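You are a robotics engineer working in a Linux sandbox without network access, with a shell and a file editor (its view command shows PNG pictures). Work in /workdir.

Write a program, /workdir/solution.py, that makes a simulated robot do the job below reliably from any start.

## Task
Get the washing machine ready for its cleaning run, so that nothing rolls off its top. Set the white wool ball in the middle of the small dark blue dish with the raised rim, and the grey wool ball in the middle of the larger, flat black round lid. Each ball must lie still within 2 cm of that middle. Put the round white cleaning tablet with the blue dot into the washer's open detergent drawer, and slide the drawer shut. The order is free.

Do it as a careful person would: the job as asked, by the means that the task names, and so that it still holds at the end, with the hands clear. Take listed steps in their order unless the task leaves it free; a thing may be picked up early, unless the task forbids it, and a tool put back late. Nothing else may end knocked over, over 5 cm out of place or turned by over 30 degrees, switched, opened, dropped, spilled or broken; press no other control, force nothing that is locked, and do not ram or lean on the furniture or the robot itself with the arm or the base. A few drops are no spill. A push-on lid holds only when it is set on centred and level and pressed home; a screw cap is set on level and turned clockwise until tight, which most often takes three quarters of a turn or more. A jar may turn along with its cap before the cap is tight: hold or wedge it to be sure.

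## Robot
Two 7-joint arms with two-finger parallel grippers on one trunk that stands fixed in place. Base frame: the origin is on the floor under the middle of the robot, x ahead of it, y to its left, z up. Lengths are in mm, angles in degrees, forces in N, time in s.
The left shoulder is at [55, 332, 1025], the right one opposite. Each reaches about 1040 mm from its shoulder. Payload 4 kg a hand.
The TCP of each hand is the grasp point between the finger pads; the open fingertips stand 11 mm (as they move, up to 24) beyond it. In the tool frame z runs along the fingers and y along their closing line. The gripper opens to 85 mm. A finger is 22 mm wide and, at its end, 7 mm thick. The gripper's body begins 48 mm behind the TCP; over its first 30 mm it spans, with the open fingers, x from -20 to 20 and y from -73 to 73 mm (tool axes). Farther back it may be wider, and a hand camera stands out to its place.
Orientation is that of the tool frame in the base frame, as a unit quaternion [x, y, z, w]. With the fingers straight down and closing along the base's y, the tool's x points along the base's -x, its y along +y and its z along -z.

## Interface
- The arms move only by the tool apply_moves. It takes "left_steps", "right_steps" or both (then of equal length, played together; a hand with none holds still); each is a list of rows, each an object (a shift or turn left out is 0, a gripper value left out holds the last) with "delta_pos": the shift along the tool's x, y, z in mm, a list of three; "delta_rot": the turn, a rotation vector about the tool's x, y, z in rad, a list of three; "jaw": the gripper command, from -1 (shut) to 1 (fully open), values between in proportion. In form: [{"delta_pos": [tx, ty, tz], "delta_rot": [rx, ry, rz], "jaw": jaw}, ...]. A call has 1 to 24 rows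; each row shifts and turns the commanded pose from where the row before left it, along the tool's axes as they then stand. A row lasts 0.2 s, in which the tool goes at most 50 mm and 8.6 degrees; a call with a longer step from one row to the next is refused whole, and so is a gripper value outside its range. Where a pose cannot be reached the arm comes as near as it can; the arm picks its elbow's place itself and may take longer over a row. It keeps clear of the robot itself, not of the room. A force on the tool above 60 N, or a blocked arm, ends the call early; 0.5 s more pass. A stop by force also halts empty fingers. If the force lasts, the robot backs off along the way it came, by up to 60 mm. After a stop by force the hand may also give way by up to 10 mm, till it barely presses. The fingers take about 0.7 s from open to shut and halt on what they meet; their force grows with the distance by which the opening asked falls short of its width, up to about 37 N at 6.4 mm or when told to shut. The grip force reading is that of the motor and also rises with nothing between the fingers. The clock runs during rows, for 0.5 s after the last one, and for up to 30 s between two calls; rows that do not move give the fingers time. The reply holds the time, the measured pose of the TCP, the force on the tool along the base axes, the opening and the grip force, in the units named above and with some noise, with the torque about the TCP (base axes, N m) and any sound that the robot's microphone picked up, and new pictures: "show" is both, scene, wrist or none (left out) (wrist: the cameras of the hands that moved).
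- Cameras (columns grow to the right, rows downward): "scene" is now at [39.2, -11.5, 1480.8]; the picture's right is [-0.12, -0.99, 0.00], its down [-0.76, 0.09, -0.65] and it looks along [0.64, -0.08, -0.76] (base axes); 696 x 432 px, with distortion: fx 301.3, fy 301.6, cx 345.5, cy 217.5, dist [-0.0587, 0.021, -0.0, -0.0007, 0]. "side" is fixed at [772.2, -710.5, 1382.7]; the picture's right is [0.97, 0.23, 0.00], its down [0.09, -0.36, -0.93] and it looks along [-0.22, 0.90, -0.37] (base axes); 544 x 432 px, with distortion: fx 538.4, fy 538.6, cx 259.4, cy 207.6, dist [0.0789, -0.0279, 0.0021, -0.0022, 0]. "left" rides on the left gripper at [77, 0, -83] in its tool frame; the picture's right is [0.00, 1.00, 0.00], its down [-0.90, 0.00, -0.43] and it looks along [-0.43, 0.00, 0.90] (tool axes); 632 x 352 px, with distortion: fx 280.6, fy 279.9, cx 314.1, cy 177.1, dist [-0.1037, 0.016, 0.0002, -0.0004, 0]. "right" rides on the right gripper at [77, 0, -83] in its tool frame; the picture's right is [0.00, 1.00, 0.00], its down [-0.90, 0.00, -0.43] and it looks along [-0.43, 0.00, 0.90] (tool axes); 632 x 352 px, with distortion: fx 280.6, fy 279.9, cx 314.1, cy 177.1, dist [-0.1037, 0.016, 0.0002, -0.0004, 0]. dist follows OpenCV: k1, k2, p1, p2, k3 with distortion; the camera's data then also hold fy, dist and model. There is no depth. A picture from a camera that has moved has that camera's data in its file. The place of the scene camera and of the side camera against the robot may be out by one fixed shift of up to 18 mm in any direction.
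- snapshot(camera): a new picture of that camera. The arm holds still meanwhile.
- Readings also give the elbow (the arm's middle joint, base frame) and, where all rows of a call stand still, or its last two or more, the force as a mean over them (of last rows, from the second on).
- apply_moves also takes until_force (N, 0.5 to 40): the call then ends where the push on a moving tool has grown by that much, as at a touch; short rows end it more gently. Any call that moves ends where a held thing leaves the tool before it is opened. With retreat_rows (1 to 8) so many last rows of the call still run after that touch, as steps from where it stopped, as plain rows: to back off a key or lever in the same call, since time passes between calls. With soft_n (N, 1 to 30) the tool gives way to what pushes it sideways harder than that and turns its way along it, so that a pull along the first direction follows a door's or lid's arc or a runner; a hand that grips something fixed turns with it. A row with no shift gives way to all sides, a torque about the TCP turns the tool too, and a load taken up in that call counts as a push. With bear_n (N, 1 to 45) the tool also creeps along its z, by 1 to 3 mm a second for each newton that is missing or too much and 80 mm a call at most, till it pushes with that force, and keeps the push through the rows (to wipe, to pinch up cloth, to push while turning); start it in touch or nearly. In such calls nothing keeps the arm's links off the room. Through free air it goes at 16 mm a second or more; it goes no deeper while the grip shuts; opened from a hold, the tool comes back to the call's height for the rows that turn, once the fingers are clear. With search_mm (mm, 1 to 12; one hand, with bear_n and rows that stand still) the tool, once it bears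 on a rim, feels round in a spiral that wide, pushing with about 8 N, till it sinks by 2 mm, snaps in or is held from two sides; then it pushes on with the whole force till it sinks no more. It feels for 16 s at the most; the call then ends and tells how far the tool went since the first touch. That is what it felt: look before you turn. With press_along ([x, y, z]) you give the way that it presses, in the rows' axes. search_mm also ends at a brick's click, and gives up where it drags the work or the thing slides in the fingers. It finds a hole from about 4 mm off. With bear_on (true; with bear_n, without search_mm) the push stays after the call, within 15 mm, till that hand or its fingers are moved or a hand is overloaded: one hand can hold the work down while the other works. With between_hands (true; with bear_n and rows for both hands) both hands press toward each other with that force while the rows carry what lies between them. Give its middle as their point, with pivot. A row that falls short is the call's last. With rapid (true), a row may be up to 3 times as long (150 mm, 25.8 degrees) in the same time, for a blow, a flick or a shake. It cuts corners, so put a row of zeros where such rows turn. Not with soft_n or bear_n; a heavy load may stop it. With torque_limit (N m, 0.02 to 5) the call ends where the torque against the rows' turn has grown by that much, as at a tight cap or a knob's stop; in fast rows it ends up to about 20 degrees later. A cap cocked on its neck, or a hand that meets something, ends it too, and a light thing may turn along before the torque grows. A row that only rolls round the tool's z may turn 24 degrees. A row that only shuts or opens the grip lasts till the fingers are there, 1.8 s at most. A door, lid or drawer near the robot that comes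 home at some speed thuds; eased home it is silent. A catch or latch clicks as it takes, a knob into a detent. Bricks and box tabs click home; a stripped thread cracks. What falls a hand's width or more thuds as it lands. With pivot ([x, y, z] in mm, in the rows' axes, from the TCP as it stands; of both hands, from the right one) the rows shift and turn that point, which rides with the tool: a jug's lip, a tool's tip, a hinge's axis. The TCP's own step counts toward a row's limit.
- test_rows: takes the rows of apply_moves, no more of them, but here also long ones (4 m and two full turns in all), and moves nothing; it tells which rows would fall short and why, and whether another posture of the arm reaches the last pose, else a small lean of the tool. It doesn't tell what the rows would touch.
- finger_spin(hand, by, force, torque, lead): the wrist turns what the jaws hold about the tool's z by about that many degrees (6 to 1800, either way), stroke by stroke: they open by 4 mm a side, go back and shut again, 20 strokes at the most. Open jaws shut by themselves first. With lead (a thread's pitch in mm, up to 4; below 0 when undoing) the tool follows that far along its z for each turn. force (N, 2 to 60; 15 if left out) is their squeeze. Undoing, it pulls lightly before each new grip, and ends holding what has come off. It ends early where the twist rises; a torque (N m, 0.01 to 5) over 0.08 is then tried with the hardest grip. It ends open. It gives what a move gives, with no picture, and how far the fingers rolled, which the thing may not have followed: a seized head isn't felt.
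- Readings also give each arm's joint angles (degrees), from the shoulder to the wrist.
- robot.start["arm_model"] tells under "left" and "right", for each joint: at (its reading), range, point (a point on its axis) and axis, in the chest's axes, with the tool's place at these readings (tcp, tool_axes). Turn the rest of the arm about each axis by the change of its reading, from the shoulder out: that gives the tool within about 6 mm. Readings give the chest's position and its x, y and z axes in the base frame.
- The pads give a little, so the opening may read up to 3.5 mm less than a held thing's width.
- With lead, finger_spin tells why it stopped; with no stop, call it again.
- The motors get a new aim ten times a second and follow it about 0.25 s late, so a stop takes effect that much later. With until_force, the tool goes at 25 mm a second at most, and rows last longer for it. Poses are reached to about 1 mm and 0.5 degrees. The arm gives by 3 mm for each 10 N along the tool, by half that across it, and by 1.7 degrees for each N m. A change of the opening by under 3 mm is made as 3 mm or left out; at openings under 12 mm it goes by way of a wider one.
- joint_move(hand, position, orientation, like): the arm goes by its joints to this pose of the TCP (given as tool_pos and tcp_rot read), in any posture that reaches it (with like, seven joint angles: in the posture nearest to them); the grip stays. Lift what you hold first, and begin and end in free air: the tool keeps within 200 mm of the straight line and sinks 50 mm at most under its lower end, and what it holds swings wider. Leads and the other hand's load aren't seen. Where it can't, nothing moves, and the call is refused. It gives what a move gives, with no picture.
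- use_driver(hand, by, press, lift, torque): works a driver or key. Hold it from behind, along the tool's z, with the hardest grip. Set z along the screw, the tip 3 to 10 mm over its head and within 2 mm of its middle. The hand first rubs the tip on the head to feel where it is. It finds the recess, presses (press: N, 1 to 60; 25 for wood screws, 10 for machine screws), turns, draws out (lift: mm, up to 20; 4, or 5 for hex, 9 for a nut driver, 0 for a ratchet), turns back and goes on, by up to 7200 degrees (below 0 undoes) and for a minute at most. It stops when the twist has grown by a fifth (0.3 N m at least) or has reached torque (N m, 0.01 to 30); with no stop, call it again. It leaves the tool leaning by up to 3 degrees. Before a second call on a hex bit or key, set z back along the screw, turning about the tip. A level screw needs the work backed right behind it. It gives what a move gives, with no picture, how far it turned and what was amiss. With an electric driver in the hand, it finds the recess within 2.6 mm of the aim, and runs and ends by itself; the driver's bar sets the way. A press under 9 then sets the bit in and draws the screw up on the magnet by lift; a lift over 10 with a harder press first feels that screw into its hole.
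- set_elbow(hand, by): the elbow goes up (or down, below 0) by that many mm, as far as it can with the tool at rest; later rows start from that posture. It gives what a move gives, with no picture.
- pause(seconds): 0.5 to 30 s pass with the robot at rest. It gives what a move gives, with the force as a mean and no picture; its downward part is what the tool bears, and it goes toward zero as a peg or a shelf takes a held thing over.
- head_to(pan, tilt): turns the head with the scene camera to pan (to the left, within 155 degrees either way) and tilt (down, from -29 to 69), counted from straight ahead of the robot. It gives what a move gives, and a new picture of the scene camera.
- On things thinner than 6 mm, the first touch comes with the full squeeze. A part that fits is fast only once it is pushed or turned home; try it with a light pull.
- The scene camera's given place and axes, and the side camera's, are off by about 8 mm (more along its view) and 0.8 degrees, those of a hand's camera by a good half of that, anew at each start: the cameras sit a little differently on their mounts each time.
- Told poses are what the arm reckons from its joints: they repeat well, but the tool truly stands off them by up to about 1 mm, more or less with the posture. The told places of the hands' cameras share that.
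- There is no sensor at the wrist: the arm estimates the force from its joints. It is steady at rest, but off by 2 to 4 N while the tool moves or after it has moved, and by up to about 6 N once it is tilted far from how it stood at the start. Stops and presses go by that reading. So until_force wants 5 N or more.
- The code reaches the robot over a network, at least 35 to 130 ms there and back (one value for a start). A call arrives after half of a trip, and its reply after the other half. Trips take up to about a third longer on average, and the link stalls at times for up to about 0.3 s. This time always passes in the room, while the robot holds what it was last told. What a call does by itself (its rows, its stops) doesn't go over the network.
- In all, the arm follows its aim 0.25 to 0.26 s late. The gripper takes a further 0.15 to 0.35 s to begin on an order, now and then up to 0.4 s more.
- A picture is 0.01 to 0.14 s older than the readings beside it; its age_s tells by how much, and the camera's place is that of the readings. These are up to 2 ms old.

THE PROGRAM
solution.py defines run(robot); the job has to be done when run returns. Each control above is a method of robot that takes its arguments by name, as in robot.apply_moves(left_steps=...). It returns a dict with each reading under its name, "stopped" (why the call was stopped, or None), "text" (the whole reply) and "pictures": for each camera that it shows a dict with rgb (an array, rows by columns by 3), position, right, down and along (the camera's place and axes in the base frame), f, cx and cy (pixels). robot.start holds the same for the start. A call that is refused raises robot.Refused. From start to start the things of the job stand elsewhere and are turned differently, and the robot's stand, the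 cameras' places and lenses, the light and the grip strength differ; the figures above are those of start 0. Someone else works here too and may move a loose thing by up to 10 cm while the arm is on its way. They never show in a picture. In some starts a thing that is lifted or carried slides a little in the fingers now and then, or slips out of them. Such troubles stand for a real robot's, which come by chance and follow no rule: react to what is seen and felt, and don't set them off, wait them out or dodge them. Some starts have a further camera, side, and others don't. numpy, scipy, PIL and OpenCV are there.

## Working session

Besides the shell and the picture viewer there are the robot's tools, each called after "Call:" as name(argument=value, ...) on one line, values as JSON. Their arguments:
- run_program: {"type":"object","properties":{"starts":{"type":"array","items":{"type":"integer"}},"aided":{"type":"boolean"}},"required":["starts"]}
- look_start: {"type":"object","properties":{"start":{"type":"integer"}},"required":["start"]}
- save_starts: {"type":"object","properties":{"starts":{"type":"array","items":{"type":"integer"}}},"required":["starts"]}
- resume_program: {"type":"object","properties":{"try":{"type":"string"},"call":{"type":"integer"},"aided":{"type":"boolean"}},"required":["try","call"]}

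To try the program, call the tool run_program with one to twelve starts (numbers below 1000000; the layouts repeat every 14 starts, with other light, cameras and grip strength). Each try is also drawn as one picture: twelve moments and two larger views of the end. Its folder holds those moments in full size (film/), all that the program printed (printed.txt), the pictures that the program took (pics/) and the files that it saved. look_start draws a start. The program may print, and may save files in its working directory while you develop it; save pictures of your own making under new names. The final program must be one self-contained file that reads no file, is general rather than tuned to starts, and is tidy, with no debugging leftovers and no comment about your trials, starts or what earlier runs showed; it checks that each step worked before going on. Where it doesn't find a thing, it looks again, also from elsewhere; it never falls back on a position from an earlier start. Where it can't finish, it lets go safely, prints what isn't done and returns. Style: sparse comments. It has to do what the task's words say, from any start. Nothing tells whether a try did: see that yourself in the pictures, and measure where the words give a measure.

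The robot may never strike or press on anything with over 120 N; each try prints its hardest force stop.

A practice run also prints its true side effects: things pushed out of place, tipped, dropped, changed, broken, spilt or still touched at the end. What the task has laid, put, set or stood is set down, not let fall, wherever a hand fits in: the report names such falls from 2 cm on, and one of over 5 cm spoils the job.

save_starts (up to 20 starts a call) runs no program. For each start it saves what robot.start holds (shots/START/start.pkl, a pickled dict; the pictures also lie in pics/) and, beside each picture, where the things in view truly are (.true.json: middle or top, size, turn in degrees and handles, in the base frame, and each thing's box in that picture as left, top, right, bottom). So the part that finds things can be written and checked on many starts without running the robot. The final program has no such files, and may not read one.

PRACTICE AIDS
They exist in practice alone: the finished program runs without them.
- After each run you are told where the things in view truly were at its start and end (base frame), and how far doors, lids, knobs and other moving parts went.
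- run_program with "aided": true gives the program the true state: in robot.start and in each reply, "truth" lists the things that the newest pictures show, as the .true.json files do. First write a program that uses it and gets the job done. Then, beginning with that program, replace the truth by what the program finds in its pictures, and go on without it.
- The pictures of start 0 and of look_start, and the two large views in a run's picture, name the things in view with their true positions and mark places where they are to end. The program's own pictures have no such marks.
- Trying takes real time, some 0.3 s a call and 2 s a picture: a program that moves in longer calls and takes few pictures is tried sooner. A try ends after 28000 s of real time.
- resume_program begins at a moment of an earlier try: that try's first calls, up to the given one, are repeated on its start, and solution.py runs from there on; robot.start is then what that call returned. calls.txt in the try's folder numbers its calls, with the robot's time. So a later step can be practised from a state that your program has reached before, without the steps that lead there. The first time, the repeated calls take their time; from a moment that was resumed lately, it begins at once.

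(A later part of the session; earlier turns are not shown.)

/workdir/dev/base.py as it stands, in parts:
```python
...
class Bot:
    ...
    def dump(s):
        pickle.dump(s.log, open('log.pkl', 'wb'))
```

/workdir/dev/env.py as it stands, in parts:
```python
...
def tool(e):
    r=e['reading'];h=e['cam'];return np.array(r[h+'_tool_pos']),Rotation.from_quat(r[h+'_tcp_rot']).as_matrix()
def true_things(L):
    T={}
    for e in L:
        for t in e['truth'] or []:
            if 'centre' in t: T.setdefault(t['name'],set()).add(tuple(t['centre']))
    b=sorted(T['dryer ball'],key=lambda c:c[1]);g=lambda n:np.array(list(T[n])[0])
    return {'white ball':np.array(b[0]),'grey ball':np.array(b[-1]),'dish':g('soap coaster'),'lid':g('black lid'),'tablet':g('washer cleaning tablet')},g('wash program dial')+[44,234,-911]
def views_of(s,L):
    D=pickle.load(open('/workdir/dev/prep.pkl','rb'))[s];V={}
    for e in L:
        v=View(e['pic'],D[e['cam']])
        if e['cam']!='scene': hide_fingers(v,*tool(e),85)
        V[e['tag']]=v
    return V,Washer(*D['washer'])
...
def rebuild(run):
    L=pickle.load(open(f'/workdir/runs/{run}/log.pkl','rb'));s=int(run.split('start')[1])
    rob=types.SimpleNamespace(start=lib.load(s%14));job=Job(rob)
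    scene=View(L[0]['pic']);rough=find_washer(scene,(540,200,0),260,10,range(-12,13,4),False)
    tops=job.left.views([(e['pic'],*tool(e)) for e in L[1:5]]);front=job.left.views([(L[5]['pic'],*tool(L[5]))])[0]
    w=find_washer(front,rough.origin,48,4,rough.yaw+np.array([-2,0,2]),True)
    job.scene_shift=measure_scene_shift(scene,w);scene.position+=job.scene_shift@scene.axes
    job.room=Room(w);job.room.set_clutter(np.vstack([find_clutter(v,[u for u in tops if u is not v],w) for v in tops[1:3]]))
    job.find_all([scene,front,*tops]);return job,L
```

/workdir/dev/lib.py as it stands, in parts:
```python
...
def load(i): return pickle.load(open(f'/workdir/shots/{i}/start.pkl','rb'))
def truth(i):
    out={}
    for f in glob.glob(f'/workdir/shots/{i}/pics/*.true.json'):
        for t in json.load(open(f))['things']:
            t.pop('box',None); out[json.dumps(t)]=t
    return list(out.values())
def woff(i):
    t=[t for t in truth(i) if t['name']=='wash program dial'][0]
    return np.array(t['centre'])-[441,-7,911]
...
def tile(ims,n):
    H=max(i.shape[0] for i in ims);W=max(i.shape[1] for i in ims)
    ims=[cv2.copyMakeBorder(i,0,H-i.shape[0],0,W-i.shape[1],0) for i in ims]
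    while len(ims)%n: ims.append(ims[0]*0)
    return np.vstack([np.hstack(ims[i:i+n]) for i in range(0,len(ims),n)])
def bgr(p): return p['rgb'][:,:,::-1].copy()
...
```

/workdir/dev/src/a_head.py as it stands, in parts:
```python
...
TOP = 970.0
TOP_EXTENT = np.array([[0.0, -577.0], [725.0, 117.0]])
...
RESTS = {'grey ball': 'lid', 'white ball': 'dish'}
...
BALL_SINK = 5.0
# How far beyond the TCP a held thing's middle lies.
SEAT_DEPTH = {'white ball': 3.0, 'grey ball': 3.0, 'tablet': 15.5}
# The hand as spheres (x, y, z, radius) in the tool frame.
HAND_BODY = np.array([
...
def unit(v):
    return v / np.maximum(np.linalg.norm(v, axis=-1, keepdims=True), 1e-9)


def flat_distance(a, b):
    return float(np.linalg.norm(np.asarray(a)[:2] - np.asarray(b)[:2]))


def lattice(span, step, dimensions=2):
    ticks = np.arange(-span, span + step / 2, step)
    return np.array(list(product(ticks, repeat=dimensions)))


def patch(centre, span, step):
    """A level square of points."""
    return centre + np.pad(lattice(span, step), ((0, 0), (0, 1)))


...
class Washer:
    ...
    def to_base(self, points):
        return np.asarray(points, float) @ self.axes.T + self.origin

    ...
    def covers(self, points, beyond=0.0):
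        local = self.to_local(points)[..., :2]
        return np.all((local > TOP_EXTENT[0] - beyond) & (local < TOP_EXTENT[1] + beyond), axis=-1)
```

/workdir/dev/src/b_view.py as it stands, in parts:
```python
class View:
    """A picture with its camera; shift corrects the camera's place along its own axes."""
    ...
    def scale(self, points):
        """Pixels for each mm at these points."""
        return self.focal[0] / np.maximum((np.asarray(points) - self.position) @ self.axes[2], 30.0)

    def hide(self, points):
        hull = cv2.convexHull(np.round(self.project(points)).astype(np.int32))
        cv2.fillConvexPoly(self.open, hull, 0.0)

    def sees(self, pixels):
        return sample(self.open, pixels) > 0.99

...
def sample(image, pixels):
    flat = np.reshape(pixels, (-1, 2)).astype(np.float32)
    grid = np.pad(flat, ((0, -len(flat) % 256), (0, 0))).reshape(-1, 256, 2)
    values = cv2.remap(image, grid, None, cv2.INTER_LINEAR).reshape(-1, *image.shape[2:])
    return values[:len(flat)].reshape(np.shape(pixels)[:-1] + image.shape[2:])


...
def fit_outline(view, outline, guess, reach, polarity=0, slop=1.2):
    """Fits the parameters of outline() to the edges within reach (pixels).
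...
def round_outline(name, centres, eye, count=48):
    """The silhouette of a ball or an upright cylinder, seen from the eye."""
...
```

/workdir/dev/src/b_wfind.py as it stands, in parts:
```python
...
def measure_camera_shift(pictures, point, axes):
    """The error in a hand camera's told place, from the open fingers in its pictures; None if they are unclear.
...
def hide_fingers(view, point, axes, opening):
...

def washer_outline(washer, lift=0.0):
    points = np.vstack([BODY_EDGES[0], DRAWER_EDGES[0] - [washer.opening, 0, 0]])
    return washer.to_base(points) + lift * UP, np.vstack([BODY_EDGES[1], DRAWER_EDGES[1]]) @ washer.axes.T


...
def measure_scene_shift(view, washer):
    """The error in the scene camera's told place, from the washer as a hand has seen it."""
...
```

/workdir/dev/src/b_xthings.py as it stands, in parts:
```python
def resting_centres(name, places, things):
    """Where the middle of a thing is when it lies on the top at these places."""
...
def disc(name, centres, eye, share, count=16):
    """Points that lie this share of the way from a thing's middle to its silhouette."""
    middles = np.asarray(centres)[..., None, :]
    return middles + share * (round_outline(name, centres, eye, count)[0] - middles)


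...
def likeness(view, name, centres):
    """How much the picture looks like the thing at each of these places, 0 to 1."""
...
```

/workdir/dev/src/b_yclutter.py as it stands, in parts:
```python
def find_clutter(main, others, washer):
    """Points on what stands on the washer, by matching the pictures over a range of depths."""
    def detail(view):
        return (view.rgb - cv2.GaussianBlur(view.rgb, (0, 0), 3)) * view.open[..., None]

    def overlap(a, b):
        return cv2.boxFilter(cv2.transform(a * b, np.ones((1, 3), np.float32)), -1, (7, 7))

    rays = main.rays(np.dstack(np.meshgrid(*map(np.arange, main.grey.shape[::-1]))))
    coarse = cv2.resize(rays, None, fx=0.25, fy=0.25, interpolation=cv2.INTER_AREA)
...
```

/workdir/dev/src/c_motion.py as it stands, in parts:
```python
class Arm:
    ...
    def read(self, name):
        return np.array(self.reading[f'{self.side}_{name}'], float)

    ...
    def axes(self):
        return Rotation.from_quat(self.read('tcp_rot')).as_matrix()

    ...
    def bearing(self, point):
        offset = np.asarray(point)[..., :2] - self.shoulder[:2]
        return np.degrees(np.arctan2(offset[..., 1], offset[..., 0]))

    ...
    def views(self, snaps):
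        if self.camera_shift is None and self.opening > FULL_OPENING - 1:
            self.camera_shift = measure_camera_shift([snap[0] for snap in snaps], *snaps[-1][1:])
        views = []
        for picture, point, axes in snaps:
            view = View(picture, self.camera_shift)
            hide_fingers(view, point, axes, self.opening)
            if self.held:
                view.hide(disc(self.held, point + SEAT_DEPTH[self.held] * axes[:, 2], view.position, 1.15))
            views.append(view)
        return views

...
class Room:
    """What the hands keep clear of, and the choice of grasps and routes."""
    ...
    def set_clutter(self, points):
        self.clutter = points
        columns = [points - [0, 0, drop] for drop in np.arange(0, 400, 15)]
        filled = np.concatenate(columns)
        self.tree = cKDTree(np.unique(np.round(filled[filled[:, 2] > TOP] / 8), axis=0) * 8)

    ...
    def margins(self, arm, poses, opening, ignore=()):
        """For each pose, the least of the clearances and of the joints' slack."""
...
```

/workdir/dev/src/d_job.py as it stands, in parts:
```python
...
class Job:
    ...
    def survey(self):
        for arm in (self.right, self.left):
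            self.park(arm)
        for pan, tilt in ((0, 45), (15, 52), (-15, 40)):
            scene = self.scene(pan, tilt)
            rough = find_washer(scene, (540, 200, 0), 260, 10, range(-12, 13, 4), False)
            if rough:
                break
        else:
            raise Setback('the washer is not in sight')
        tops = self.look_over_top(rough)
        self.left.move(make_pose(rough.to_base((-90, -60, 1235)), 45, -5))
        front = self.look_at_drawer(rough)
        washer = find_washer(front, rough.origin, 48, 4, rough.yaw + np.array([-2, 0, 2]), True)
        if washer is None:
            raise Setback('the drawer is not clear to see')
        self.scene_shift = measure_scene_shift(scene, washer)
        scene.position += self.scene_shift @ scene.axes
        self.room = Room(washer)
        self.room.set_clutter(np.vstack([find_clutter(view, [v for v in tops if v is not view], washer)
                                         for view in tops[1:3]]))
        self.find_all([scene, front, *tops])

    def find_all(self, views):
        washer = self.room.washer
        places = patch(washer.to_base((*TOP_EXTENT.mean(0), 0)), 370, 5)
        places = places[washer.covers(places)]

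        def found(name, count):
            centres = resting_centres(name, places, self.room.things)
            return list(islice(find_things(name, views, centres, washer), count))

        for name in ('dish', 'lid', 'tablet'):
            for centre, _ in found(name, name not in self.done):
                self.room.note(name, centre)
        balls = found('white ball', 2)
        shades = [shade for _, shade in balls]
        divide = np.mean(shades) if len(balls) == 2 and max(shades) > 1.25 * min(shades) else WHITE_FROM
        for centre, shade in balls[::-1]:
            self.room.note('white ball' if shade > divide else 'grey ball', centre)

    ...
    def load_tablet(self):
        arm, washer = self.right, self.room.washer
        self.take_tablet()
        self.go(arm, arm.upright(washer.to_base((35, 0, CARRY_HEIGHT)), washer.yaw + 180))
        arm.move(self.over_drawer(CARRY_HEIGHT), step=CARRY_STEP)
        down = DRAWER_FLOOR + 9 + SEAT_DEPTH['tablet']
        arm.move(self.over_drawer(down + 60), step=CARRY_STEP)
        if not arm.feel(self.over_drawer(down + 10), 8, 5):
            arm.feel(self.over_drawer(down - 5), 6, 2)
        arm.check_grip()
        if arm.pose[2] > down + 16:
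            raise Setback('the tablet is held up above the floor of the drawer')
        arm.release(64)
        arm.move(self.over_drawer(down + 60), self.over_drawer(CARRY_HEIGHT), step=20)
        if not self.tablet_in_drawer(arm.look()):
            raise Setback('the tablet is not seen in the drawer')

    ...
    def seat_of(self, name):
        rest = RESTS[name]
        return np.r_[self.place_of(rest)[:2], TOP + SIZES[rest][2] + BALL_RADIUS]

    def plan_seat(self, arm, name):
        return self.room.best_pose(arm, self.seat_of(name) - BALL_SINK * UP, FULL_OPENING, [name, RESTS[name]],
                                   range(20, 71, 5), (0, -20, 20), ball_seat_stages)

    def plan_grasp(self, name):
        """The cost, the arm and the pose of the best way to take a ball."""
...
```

View /workdir/dev/m0.png

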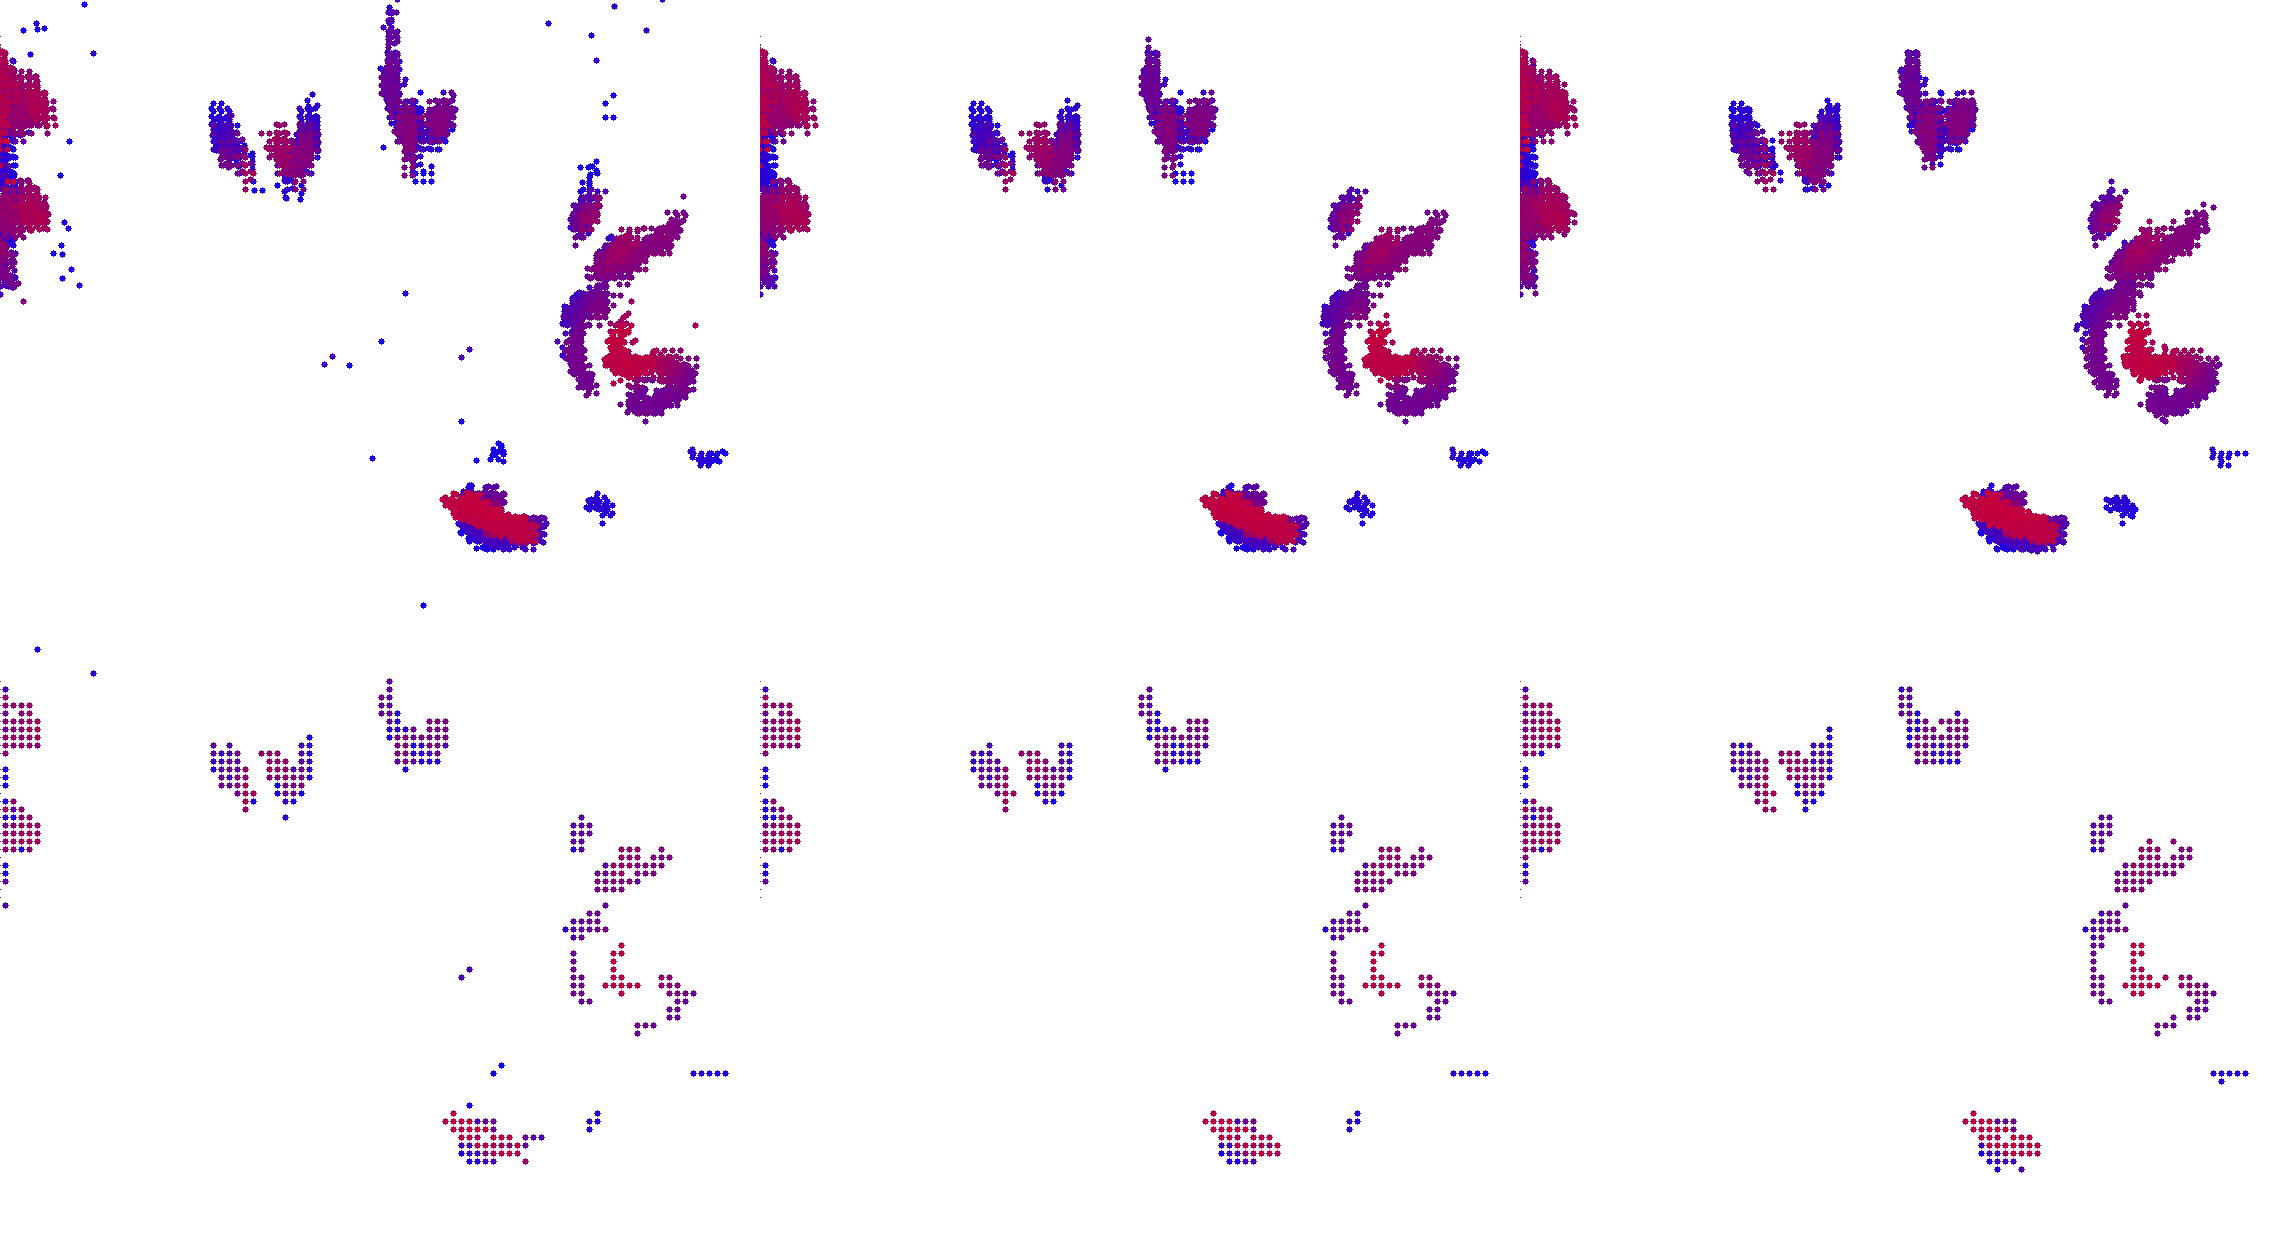

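```bash
cd /workdir/dev; python - <<'E'
import re
p='src/b_yclutter.py';s=open(p).read()
s=s.replace('def find_clutter(main, others, washer):\n    """Points on what stands on the washer, by matching the pictures over a range of depths."""','def stereo_points(main, others, washer):\n    """Points on what stands on the washer, by matching the pictures over a range of depths."""')
s+='''

def find_clutter(views, washer):
    points = np.vstack([stereo_points(main, [view for view in views if view is not main], washer) for main in views])
    return points[cKDTree(points).query_ball_point(points, 25, return_length=True) >= 10]


'''
s=s.replace('* 8\n\n\n\n\ndef find','* 8\n\n\ndef find')
open(p,'w').write(s)
p='src/d_job.py';s=open(p).read()
s=s.replace('''        self.room.set_clutter(np.vstack([find_clutter(view, [v for v in tops if v is not view], washer)
                                         for view in tops[1:3]]))
''','''        self.room.set_clutter(find_clutter(tops, washer))
''')
open(p,'w').write(s)
s=open('env.py').read()
s=s.replace("np.vstack([find_clutter(v,[u for u in tops if u is not v],w) for v in tops[1:3]])","find_clutter(tops,w)")
s+='''
def layout(i,src='009_start7'):
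    Cs,o,T=pickle.load(open('/workdir/dev/clouds4.pkl','rb'))[src];C=np.vstack(Cs);C=C[cKDTree(C).query_ball_point(C,25,return_length=True)>=10]
    for b in T.values(): C=C[(np.linalg.norm(C[:,:2]-b[:2],axis=1)>60)|(C[:,2]>1058)]
    job=Job(types.SimpleNamespace(start=lib.load(i)));off=lib.woff(i)
    job.room=room=Room(Washer(485+off[0],227+off[1],0,0));room.set_clutter(C-o+room.washer.origin)
    T=lib.truth(i); balls=sorted([t['centre'] for t in T if t['name']=='dryer ball'],key=lambda c:c[1])
    g=lambda n:np.array([t['centre'] for t in T if t['name']==n][0])
    for n,c in (('white ball',balls[0]),('grey ball',balls[1]),('dish',g('soap coaster')),('lid',g('black lid'))): room.things[n]=np.array(c)
    return job
'''
open('env.py','w').write(s)
E
cat > t5.py <<'E'
from env import *
import sys
for i in range(14):
    job=layout(i,sys.argv[1] if len(sys.argv)>1 else '009_start7');room=job.room
    line=f'{i:2d} '
    for n,r in RESTS.items():
        c,a,p=job.plan_grasp(n);c2,p2=job.plan_seat(a,n)
        f=lambda c,p,ig,st:'inf' if c==np.inf else f't{np.hypot(*p[3:5]):.0f} sw{np.degrees(np.arctan2(p[4],p[3]))-a.bearing(p):.0f} m{room.margins(a,np.array(st(p)),85,ig).min():.0f}'
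        line+=f"{n[0]} {room.things[n][:2].astype(int)}->{room.things[r][:2].astype(int)} {a.side[0]} {f(c,p,[n],ball_grasp_stages)} / {f(c2,p2,[n,r],ball_seat_stages)} | "
        room.things[n]=job.seat_of(n)
    print(line)
E
python t5.py
```

```text
 0 g [729 246]->[562 257] l t15 sw0 m57 / t20 sw0 m80 | w [829 166]->[548 -26] l t30 sw0 m45 / t20 sw-0 m90 | 
 1 g [851 219]->[663 185] l t30 sw0 m32 / t20 sw0 m74 | w [907 -40]->[589 -39] r t55 sw-25 m34 / t20 sw0 m90 | 
 2 g [961 195]->[555 235] l t50 sw0 m28 / t20 sw-0 m79 | w [937 -27]->[542  -2] r t60 sw-25 m20 / t20 sw0 m87 | 
 3 g [779 229]->[626 199] l t20 sw10 m33 / t20 sw0 m57 | w [ 803 -101]->[560 -34] l t50 sw-30 m30 / t20 sw0 m92 | 
 4 g [813 120]->[557 217] l t30 sw0 m49 / t20 sw-0 m74 | w [ 892 -153]->[520 -77] r t60 sw-45 m18 / t20 sw0 m79 | 
 5 g [790 238]->[615 178] l t20 sw20 m29 / t20 sw0 m88 | w [959  -5]->[578 -68] l t60 sw10 m14 / t20 sw0 m98 | 
 6 g [802 282]->[610 259] l t20 sw5 m29 / t20 sw-0 m82 | w [867 171]->[579  -1] l t35 sw0 m38 / t20 sw0 m92 | 
 7 g [797 141]->[539 185] l t25 sw0 m41 / t20 sw0 m79 | w [ 924 -170]->[800 -30] r t65 sw-40 m23 / t35 sw-30 m31 | 
 8 g [778 254]->[618 165] l t25 sw40 m31 / t20 sw0 m89 | w [861 -34]->[713 -45] l t45 sw0 m35 / t25 sw0 m44 | 
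 9 g [783 259]->[578 212] l t20 sw0 m45 / t20 sw0 m82 | w [858 135]->[547 -28] l t35 sw-0 m39 / t20 sw0 m90 | 
10 g [889 120]->[648 142] l t40 sw0 m33 / t20 sw0 m69 | w [911 -30]->[616 -55] r t50 sw0 m36 / t20 sw0 m93 | 
11 g [759 187]->[597 158] l t20 sw0 m57 / t20 sw0 m86 | w [974 -77]->[806 -83] r t60 sw-20 m12 / t55 sw-45 m16 | 
12 g [808 113]->[597 216] l t30 sw0 m51 / t20 sw0 m50 | w [789 -34]->[539 -66] l t35 sw0 m45 / t20 sw0 m93 | 
13 g [776 188]->[575 166] l t20 sw0 m42 / t20 sw0 m83 | w [799 -30]->[528  -3] l t40 sw-20 m30 / t20 sw0 m73 | 
```

```bash
cd /workdir/dev; cat > mkset.py <<'E'
from env import *
import sys,os
NAMES={'soap coaster':'dish','black lid':'lid','washer cleaning tablet':'tablet'}
def build(run):
    L=pickle.load(open(f'/workdir/runs/{run}/log.pkl','rb'));s=int(run.split('start')[1]);off=lib.woff(s%14)
    w=Washer(485+off[0],227+off[1],0,125);sh={}
    if run.startswith('003'):
        D=pickle.load(open('/workdir/dev/prep.pkl','rb'))[s];sh=D
    else:
        for h in('left','right'):
            E=[e for e in L if e['cam']==h and e['reading'][h+'_width']>84][:4 if h=='left' else 1]
            sh[h]=measure_camera_shift([e['pic'] for e in E],*tool(E[-1])) if E else None
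        sh['scene']=measure_scene_shift(View(L[0]['pic']),w)
    b=sorted([t for t in lib.truth(s%14) if t['name']=='dryer ball'],key=lambda t:t['centre'][1])
    out=[];last={'white ball':np.array(b[0]['centre']),'grey ball':np.array(b[1]['centre'])};seen=set()
    for t in lib.truth(s%14):
        if t['name'] in NAMES: last[NAMES[t['name']]]=np.array(t['centre'])
    for e in L:
        vis={}
        for t in e['truth'] or []:
            if 'centre' not in t: continue
            c=np.array(t['centre'])
            if t['name'] in NAMES: vis[NAMES[t['name']]]=c
            elif t['name']=='dryer ball': vis[('b',len(vis))]=c
        bs=[vis.pop(k) for k in list(vis) if isinstance(k,tuple)]
        if len(bs)==2:
            d=lambda a,b:min(np.linalg.norm(a-last['white ball']),np.linalg.norm(b-last['grey ball']))
            if d(bs[1],bs[0])<d(*bs): bs=bs[::-1]
            vis['white ball'],vis['grey ball']=bs
        elif bs:
            d={n:np.linalg.norm(bs[0]-last[n]) for n in RESTS};n=min(d,key=d.get)
            if d[n]>20:
                n='grey ball' if np.linalg.norm(last['grey ball'][:2]-last['lid'][:2])>25 else 'white ball'
            vis[n]=bs[0]
        last.update(vis)
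        held=None;T=None
        if e['cam']!='scene':
            wd=e['reading'][e['cam']+'_width'];T=(*tool(e),wd)
            if 35<wd<50: held=min(last,key=lambda n:np.linalg.norm(last[n]-T[0]))
        key=(e['cam'],tuple(np.round(np.array(e['pic']['position'])/6)),tuple(np.round(np.concatenate([last[k] for k in sorted(last)])/6)))
        if key in seen: continue
        seen.add(key)
        out.append(dict(run=run,n=e.get('n',e['tag']),tag=e['tag'],cam=e['cam'],pic=e['pic'],shift=sh.get(e['cam']),tool=T,held=held,vis=vis,all=dict(last),washer=w.origin))
    return out
os.makedirs('set',exist_ok=True)
for f in sorted(glob.glob('/workdir/runs/*/log.pkl')):
    run=f.split('/')[-2]
    if (run[:3]=='003' or run[:3]>='008') and not os.path.exists(f'set/{run}.pkl') and run!='008_start7':
        try: pickle.dump(build(run),open(f'set/{run}.pkl','wb'))
        except Exception as e: print(run,repr(e))
E
python mkset.py; cat >> env.py <<'E'
def dataset(pat='*'):
    for f in sorted(glob.glob(f'/workdir/dev/set/{pat}.pkl')):
        for d in pickle.load(open(f,'rb')):
            v=View(d['pic'],d['shift'])
            if d['tool']:
                hide_fingers(v,*d['tool'])
                if d['held']: hide_held(v,d['held'],*d['tool'])
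            yield d,v,Washer(*d['washer'][:2],0,125)
E
ls set; python - <<'E'
import pickle,cv2,lib,glob,numpy as np
exec(open('env.py').read())
ims=[]
for f in sorted(glob.glob('set/009*.pkl')):
    for d in pickle.load(open(f,'rb')):
        if d['held'] in RESTS and len(ims)<12 and 'set_ball:1012' in d['tag']:
            v=View(d['pic'],d['shift']);p,A,wd=d['tool'];im=lib.bgr(d['pic'])
            hide_fingers(v,p,A,wd)
            ang=np.linspace(0,6.283,24);U=np.array([(np.cos(a)*np.cos(b),np.sin(b),np.sin(a)*np.cos(b)) for a in ang for b in np.linspace(-1.5,1.5,15)])
            v.hide(p+(U*[37,23,37]+[0,0,3])@A.T)
            cs,_=cv2.findContours((v.open<.5).astype(np.uint8),0,1);cv2.drawContours(im,cs,-1,(0,255,0),1)
            cv2.putText(im,str(((d['all'][d['held']]-p)@A).round(0)),(190,120),0,.6,(0,0,255),2)
            ims.append(im[100:,170:460])
cv2.imwrite('m0.png',lib.tile(ims,6))
E
```

```text
003_start14.pkl
003_start15.pkl
003_start16.pkl
003_start17.pkl
003_start18.pkl
003_start19.pkl
003_start20.pkl
003_start21.pkl
003_start22.pkl
003_start23.pkl
003_start24.pkl
003_start25.pkl
008_start0.pkl
009_start1.pkl
009_start11.pkl
009_start2.pkl
009_start3.pkl
009_start4.pkl
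009_start7.pkl
```

View /workdir/dev/m0.png

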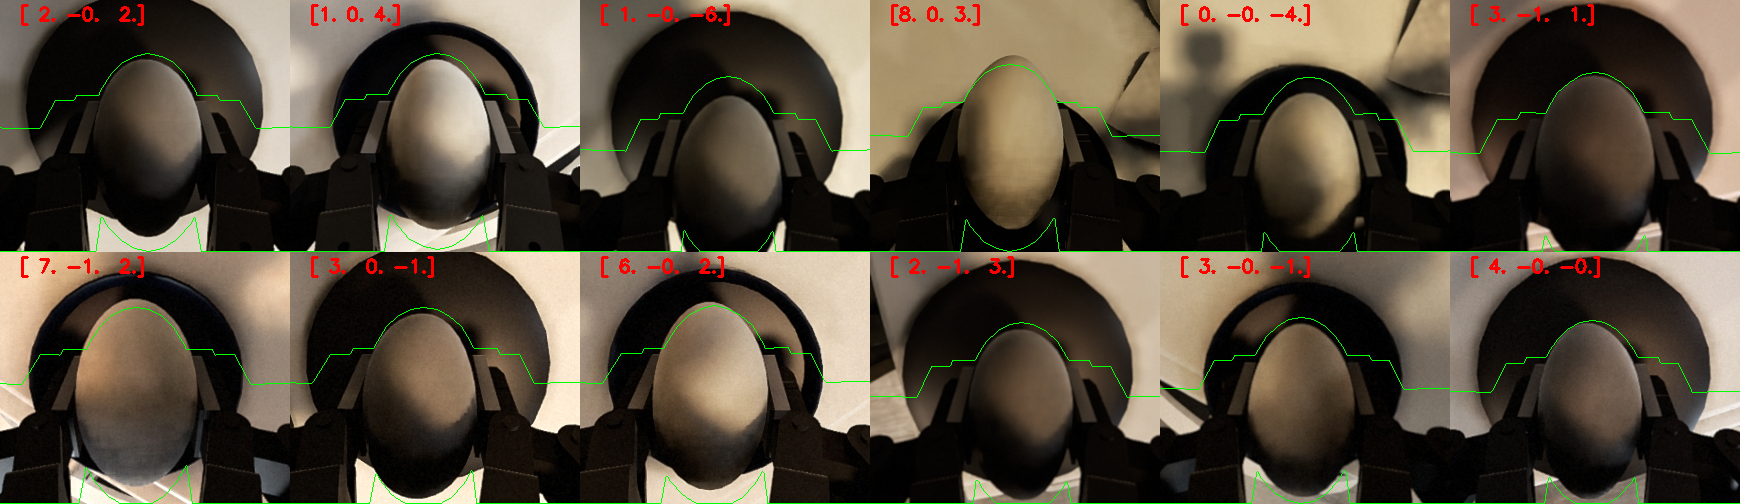

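```bash
cd /workdir/dev; python - <<'E'
p='src/b_wfind.py';s=open(p).read()
s=s.replace('''def washer_outline(''','''def hide_held(view, name, point, axes, opening):
    radii = [37, opening / 2 + 3, 37] if name in RESTS else [27, 27, 22]
    view.hide(point + (HELD_AT[name] + unit(lattice(3, 1, 3)) * radii) @ axes.T)


def washer_outline(''')
open(p,'w').write(s)
p='src/a_head.py';s=open(p).read()
s=s.replace('''# How far beyond the TCP a held thing's middle lies.
SEAT_DEPTH = {'white ball': 3.0, 'grey ball': 3.0, 'tablet': 15.5}
''','''# A held thing's middle in the tool frame.
HELD_AT = {'white ball': (4.0, 0.0, 1.0), 'grey ball': (4.0, 0.0, 1.0), 'tablet': (0.0, 0.0, 15.5)}
''')
open(p,'w').write(s)
p='src/c_motion.py';s=open(p).read()
s=s.replace("view.hide(disc(self.held, point + SEAT_DEPTH[self.held] * axes[:, 2], view.position, 1.15))","hide_held(view, self.held, point, axes, self.opening)")
open(p,'w').write(s)
p='src/d_job.py';s=open(p).read()
s=s.replace("SEAT_DEPTH['tablet']","HELD_AT['tablet'][2]")
open(p,'w').write(s)
E
cat > t22.py <<'E'
from env import *
import sys
rows=[]
def face_shades(view,name,centre,washer):
    ground = patch(np.r_[centre[:2], TOP], 160, 12)
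    face = np.concatenate([disc(name, centre, view.position, share) for share in (0.25, 0.5, 0.7, 0.8, 0.88)])
    own, top = (sample(view.rgb, pixels)[view.sees(pixels)] + 6 for pixels in map(view.project, (face, ground[washer.covers(ground, 60)])))
    if min(len(own), len(top)) < 4: return [np.nan]*4
    bright = top.mean(1) >= 0.5 * np.percentile(top.mean(1), 85);t=np.median(top[bright], axis=0)
    c=np.median(own,0)/t
    return [*(np.percentile(own.mean(1),[25,50,80])/t.mean()),c.max()/c.min()]
for k,(d,v,w) in enumerate(dataset()):
    if d['held']: continue
    things={n:d['all'][n] for n in('dish','lid')}
    places=patch(w.to_base((*TOP_EXTENT.mean(0),0)),370,5);places=places[w.covers(places)]
    C=resting_centres('white ball',places,things);sc=likeness(v,'white ball',C)
    for _ in range(7):
        b=C[sc.argmax()]
        if sc.max()<.3: break
        near=patch(b,6,2.);ls=likeness(v,'white ball',near);c=near[ls.argmax()];scale=v.scale(c)
        place,seen,sup=fit_outline(v,lambda xy:round_outline('white ball',np.r_[xy,c[2]],v.position),c[:2],max(3,4*scale),slop=max(1.2,1.3*scale))
        dist={n:flat_distance(place,d['all'][n]) for n in RESTS};n=min(dist,key=dist.get)
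        rows.append((d['run'],d['n'],d['cam'],n if dist[n]<25 else 'false',dist[n],flat_distance(c,d['all'][n]),scale,ls.max(),seen,sup,*face_shades(v,'white ball',np.r_[place,c[2]],w),*place))
        sc[np.linalg.norm(C-b,axis=1)<40]=0
pickle.dump(rows,open('ballstats.pkl','wb'))
E
time python t22.py
cat > t23.py <<'E'
import pickle,numpy as np
np.set_printoptions(precision=2,suppress=True,linewidth=200)
R=pickle.load(open('ballstats.pkl','rb'));K=np.array([r[3] for r in R]);X=np.array([r[4:] for r in R],float)
cols='err err0 scale like seen sup p25 p50 p80 col'.split()
for k in('white ball','grey ball','false'):
  for lo,hi in((0,.75),(.75,9)):
    x=X[(K==k)&(X[:,2]>lo)&(X[:,2]<hi)&(X[:,4]>.6)];print(k,lo,len(x))
    for q in(0,2,10,50,90,98,100): print('  ',q,dict(zip(cols,np.nanpercentile(x[:,:10],q,axis=0).round(2).tolist())))
E
python t23.py
```

```text
white ball 0 127
   0 {'err': 0.69, 'err0': 0.5, 'scale': 0.29, 'like': 0.47, 'seen': 0.65, 'sup': 0.23, 'p25': 0.5, 'p50': 0.73, 'p80': 0.9, 'col': 1.01}
   2 {'err': 1.45, 'err0': 1.12, 'scale': 0.31, 'like': 0.51, 'seen': 0.72, 'sup': 0.29, 'p25': 0.52, 'p50': 0.78, 'p80': 0.95, 'col': 1.01}
   10 {'err': 2.03, 'err0': 2.5, 'scale': 0.34, 'like': 0.55, 'seen': 1.0, 'sup': 0.45, 'p25': 0.62, 'p50': 0.85, 'p80': 0.98, 'col': 1.03}
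   50 {'err': 4.78, 'err0': 6.58, 'scale': 0.55, 'like': 0.75, 'seen': 1.0, 'sup': 0.81, 'p25': 0.84, 'p50': 0.96, 'p80': 1.06, 'col': 1.08}
   90 {'err': 17.7, 'err0': 19.53, 'scale': 0.65, 'like': 0.84, 'seen': 1.0, 'sup': 0.92, 'p25': 0.95, 'p50': 1.15, 'p80': 1.3, 'col': 1.14}
   98 {'err': 22.13, 'err0': 30.91, 'scale': 0.68, 'like': 0.87, 'seen': 1.0, 'sup': 0.96, 'p25': 0.98, 'p50': 1.19, 'p80': 1.35, 'col': 1.16}
   100 {'err': 24.09, 'err0': 35.39, 'scale': 0.74, 'like': 0.89, 'seen': 1.0, 'sup': 0.96, 'p25': 0.99, 'p50': 1.21, 'p80': 1.37, 'col': 1.18}
white ball 0.75 27
   0 {'err': 0.16, 'err0': 0.5, 'scale': 0.92, 'like': 0.48, 'seen': 0.65, 'sup': 0.27, 'p25': 0.42, 'p50': 0.54, 'p80': 0.74, 'col': 1.02}
   2 {'err': 0.19, 'err0': 0.82, 'scale': 0.94, 'like': 0.51, 'seen': 0.68, 'sup': 0.31, 'p25': 0.42, 'p50': 0.57, 'p80': 0.76, 'col': 1.03}
   10 {'err': 0.25, 'err0': 1.12, 'scale': 1.03, 'like': 0.55, 'seen': 0.72, 'sup': 0.42, 'p25': 0.44, 'p50': 0.65, 'p80': 0.8, 'col': 1.06}
   50 {'err': 0.85, 'err0': 2.69, 'scale': 1.51, 'like': 0.73, 'seen': 1.0, 'sup': 0.85, 'p25': 0.67, 'p50': 0.87, 'p80': 0.99, 'col': 1.13}
   90 {'err': 5.53, 'err0': 8.37, 'scale': 1.9, 'like': 0.98, 'seen': 1.0, 'sup': 0.96, 'p25': 0.85, 'p50': 0.96, 'p80': 1.06, 'col': 1.19}
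   98 {'err': 12.43, 'err0': 16.85, 'scale': 1.98, 'like': 0.99, 'seen': 1.0, 'sup': 0.98, 'p25': 0.88, 'p50': 0.99, 'p80': 1.1, 'col': 1.32}
   100 {'err': 14.38, 'err0': 21.05, 'scale': 2.01, 'like': 0.99, 'seen': 1.0, 'sup': 1.0, 'p25': 0.88, 'p50': 1.01, 'p80': 1.12, 'col': 1.44}
grey ball 0 90
   0 {'err': 0.56, 'err0': 0.5, 'scale': 0.28, 'like': 0.55, 'seen': 0.6, 'sup': 0.27, 'p25': 0.34, 'p50': 0.44, 'p80': 0.48, 'col': 1.01}
   2 {'err': 0.64, 'err0': 1.12, 'scale': 0.31, 'like': 0.6, 'seen': 0.62, 'sup': 0.32, 'p25': 0.36, 'p50': 0.45, 'p80': 0.5, 'col': 1.01}
   10 {'err': 1.81, 'err0': 2.06, 'scale': 0.35, 'like': 0.69, 'seen': 0.77, 'sup': 0.44, 'p25': 0.43, 'p50': 0.49, 'p80': 0.53, 'col': 1.02}
   50 {'err': 4.36, 'err0': 7.83, 'scale': 0.6, 'like': 0.82, 'seen': 1.0, 'sup': 0.77, 'p25': 0.49, 'p50': 0.55, 'p80': 0.6, 'col': 1.06}
   90 {'err': 16.18, 'err0': 26.92, 'scale': 0.73, 'like': 0.9, 'seen': 1.0, 'sup': 0.94, 'p25': 0.56, 'p50': 0.61, 'p80': 0.65, 'col': 1.14}
   98 {'err': 19.58, 'err0': 40.08, 'scale': 0.75, 'like': 0.91, 'seen': 1.0, 'sup': 0.96, 'p25': 0.59, 'p50': 0.67, 'p80': 0.71, 'col': 1.18}
   100 {'err': 20.51, 'err0': 53.11, 'scale': 0.75, 'like': 0.94, 'seen': 1.0, 'sup': 0.98, 'p25': 0.64, 'p50': 0.69, 'p80': 0.74, 'col': 1.2}
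grey ball 0.75 36
   0 {'err': 0.12, 'err0': 0.5, 'scale': 0.75, 'like': 0.57, 'seen': 0.62, 'sup': 0.44, 'p25': 0.12, 'p50': 0.17, 'p80': 0.24, 'col': 1.0}
   2 {'err': 0.19, 'err0': 0.5, 'scale': 0.75, 'like': 0.62, 'seen': 0.65, 'sup': 0.44, 'p25': 0.13, 'p50': 0.18, 'p80': 0.27, 'col': 1.01}
   10 {'err': 0.49, 'err0': 1.12, 'scale': 0.78, 'like': 0.73, 'seen': 0.73, 'sup': 0.55, 'p25': 0.15, 'p50': 0.2, 'p80': 0.34, 'col': 1.01}
   50 {'err': 1.35, 'err0': 2.87, 'scale': 1.47, 'like': 0.88, 'seen': 1.0, 'sup': 0.9, 'p25': 0.41, 'p50': 0.47, 'p80': 0.57, 'col': 1.1}
   90 {'err': 6.13, 'err0': 6.3, 'scale': 1.92, 'like': 0.97, 'seen': 1.0, 'sup': 1.0, 'p25': 0.54, 'p50': 0.6, 'p80': 0.69, 'col': 1.23}
   98 {'err': 8.5, 'err0': 9.16, 'scale': 1.98, 'like': 0.99, 'seen': 1.0, 'sup': 1.0, 'p25': 0.57, 'p50': 0.66, 'p80': 0.73, 'col': 1.26}
   100 {'err': 8.63, 'err0': 12.26, 'scale': 2.01, 'like': 0.99, 'seen': 1.0, 'sup': 1.0, 'p25': 0.58, 'p50': 0.66, 'p80': 0.76, 'col': 1.28}
false 0 554
   0 {'err': 26.31, 'err0': 38.03, 'scale': 0.23, 'like': 0.38, 'seen': 0.62, 'sup': 0.0, 'p25': 0.06, 'p50': 0.07, 'p80': 0.08, 'col': 1.01}
   2 {'err': 74.69, 'err0': 76.53, 'scale': 0.27, 'like': 0.41, 'seen': 0.73, 'sup': 0.21, 'p25': 0.06, 'p50': 0.07, 'p80': 0.08, 'col': 1.02}
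   10 {'err': 142.39, 'err0': 143.72, 'scale': 0.39, 'like': 0.45, 'seen': 1.0, 'sup': 0.29, 'p25': 0.07, 'p50': 0.08, 'p80': 0.09, 'col': 1.06}
   50 {'err': 242.06, 'err0': 245.38, 'scale': 0.48, 'like': 0.52, 'seen': 1.0, 'sup': 0.42, 'p25': 0.51, 'p50': 0.67, 'p80': 0.78, 'col': 1.3}
   90 {'err': 405.79, 'err0': 406.46, 'scale': 0.66, 'like': 0.65, 'seen': 1.0, 'sup': 0.57, 'p25': 0.91, 'p50': 0.99, 'p80': 1.03, 'col': 5.26}
   98 {'err': 516.12, 'err0': 508.21, 'scale': 0.71, 'like': 0.75, 'seen': 1.0, 'sup': 0.65, 'p25': 0.99, 'p50': 1.02, 'p80': 1.11, 'col': 7.7}
   100 {'err': 708.56, 'err0': 717.31, 'scale': 0.74, 'like': 0.8, 'seen': 1.0, 'sup': 0.81, 'p25': 1.18, 'p50': 1.26, 'p80': 1.3, 'col': 8.5}
false 0.75 386
   0 {'err': 34.25, 'err0': 35.78, 'scale': 0.75, 'like': 0.29, 'seen': 0.6, 'sup': 0.0, 'p25': 0.05, 'p50': 0.07, 'p80': 0.08, 'col': 1.0}
   2 {'err': 47.35, 'err0': 50.66, 'scale': 0.83, 'like': 0.32, 'seen': 0.6, 'sup': 0.06, 'p25': 0.07, 'p50': 0.08, 'p80': 0.11, 'col': 1.0}
   10 {'err': 85.06, 'err0': 85.2, 'scale': 1.05, 'like': 0.36, 'seen': 0.65, 'sup': 0.17, 'p25': 0.09, 'p50': 0.11, 'p80': 0.13, 'col': 1.02}
   50 {'err': 240.74, 'err0': 239.88, 'scale': 1.22, 'like': 0.46, 'seen': 1.0, 'sup': 0.36, 'p25': 0.41, 'p50': 0.47, 'p80': 0.7, 'col': 1.16}
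   90 {'err': 420.99, 'err0': 422.78, 'scale': 1.75, 'like': 0.65, 'seen': 1.0, 'sup': 0.55, 'p25': 1.01, 'p50': 1.04, 'p80': 1.12, 'col': 2.08}
   98 {'err': 513.4, 'err0': 512.62, 'scale': 2.2, 'like': 0.81, 'seen': 1.0, 'sup': 0.64, 'p25': 1.09, 'p50': 1.13, 'p80': 1.19, 'col': 8.25}
   100 {'err': 559.36, 'err0': 558.27, 'scale': 2.47, 'like': 0.88, 'seen': 1.0, 'sup': 0.76, 'p25': 1.21, 'p50': 1.25, 'p80': 1.45, 'col': 8.81}
real	1m3.491s
user	1m1.444s
sys	0m3.387s
```

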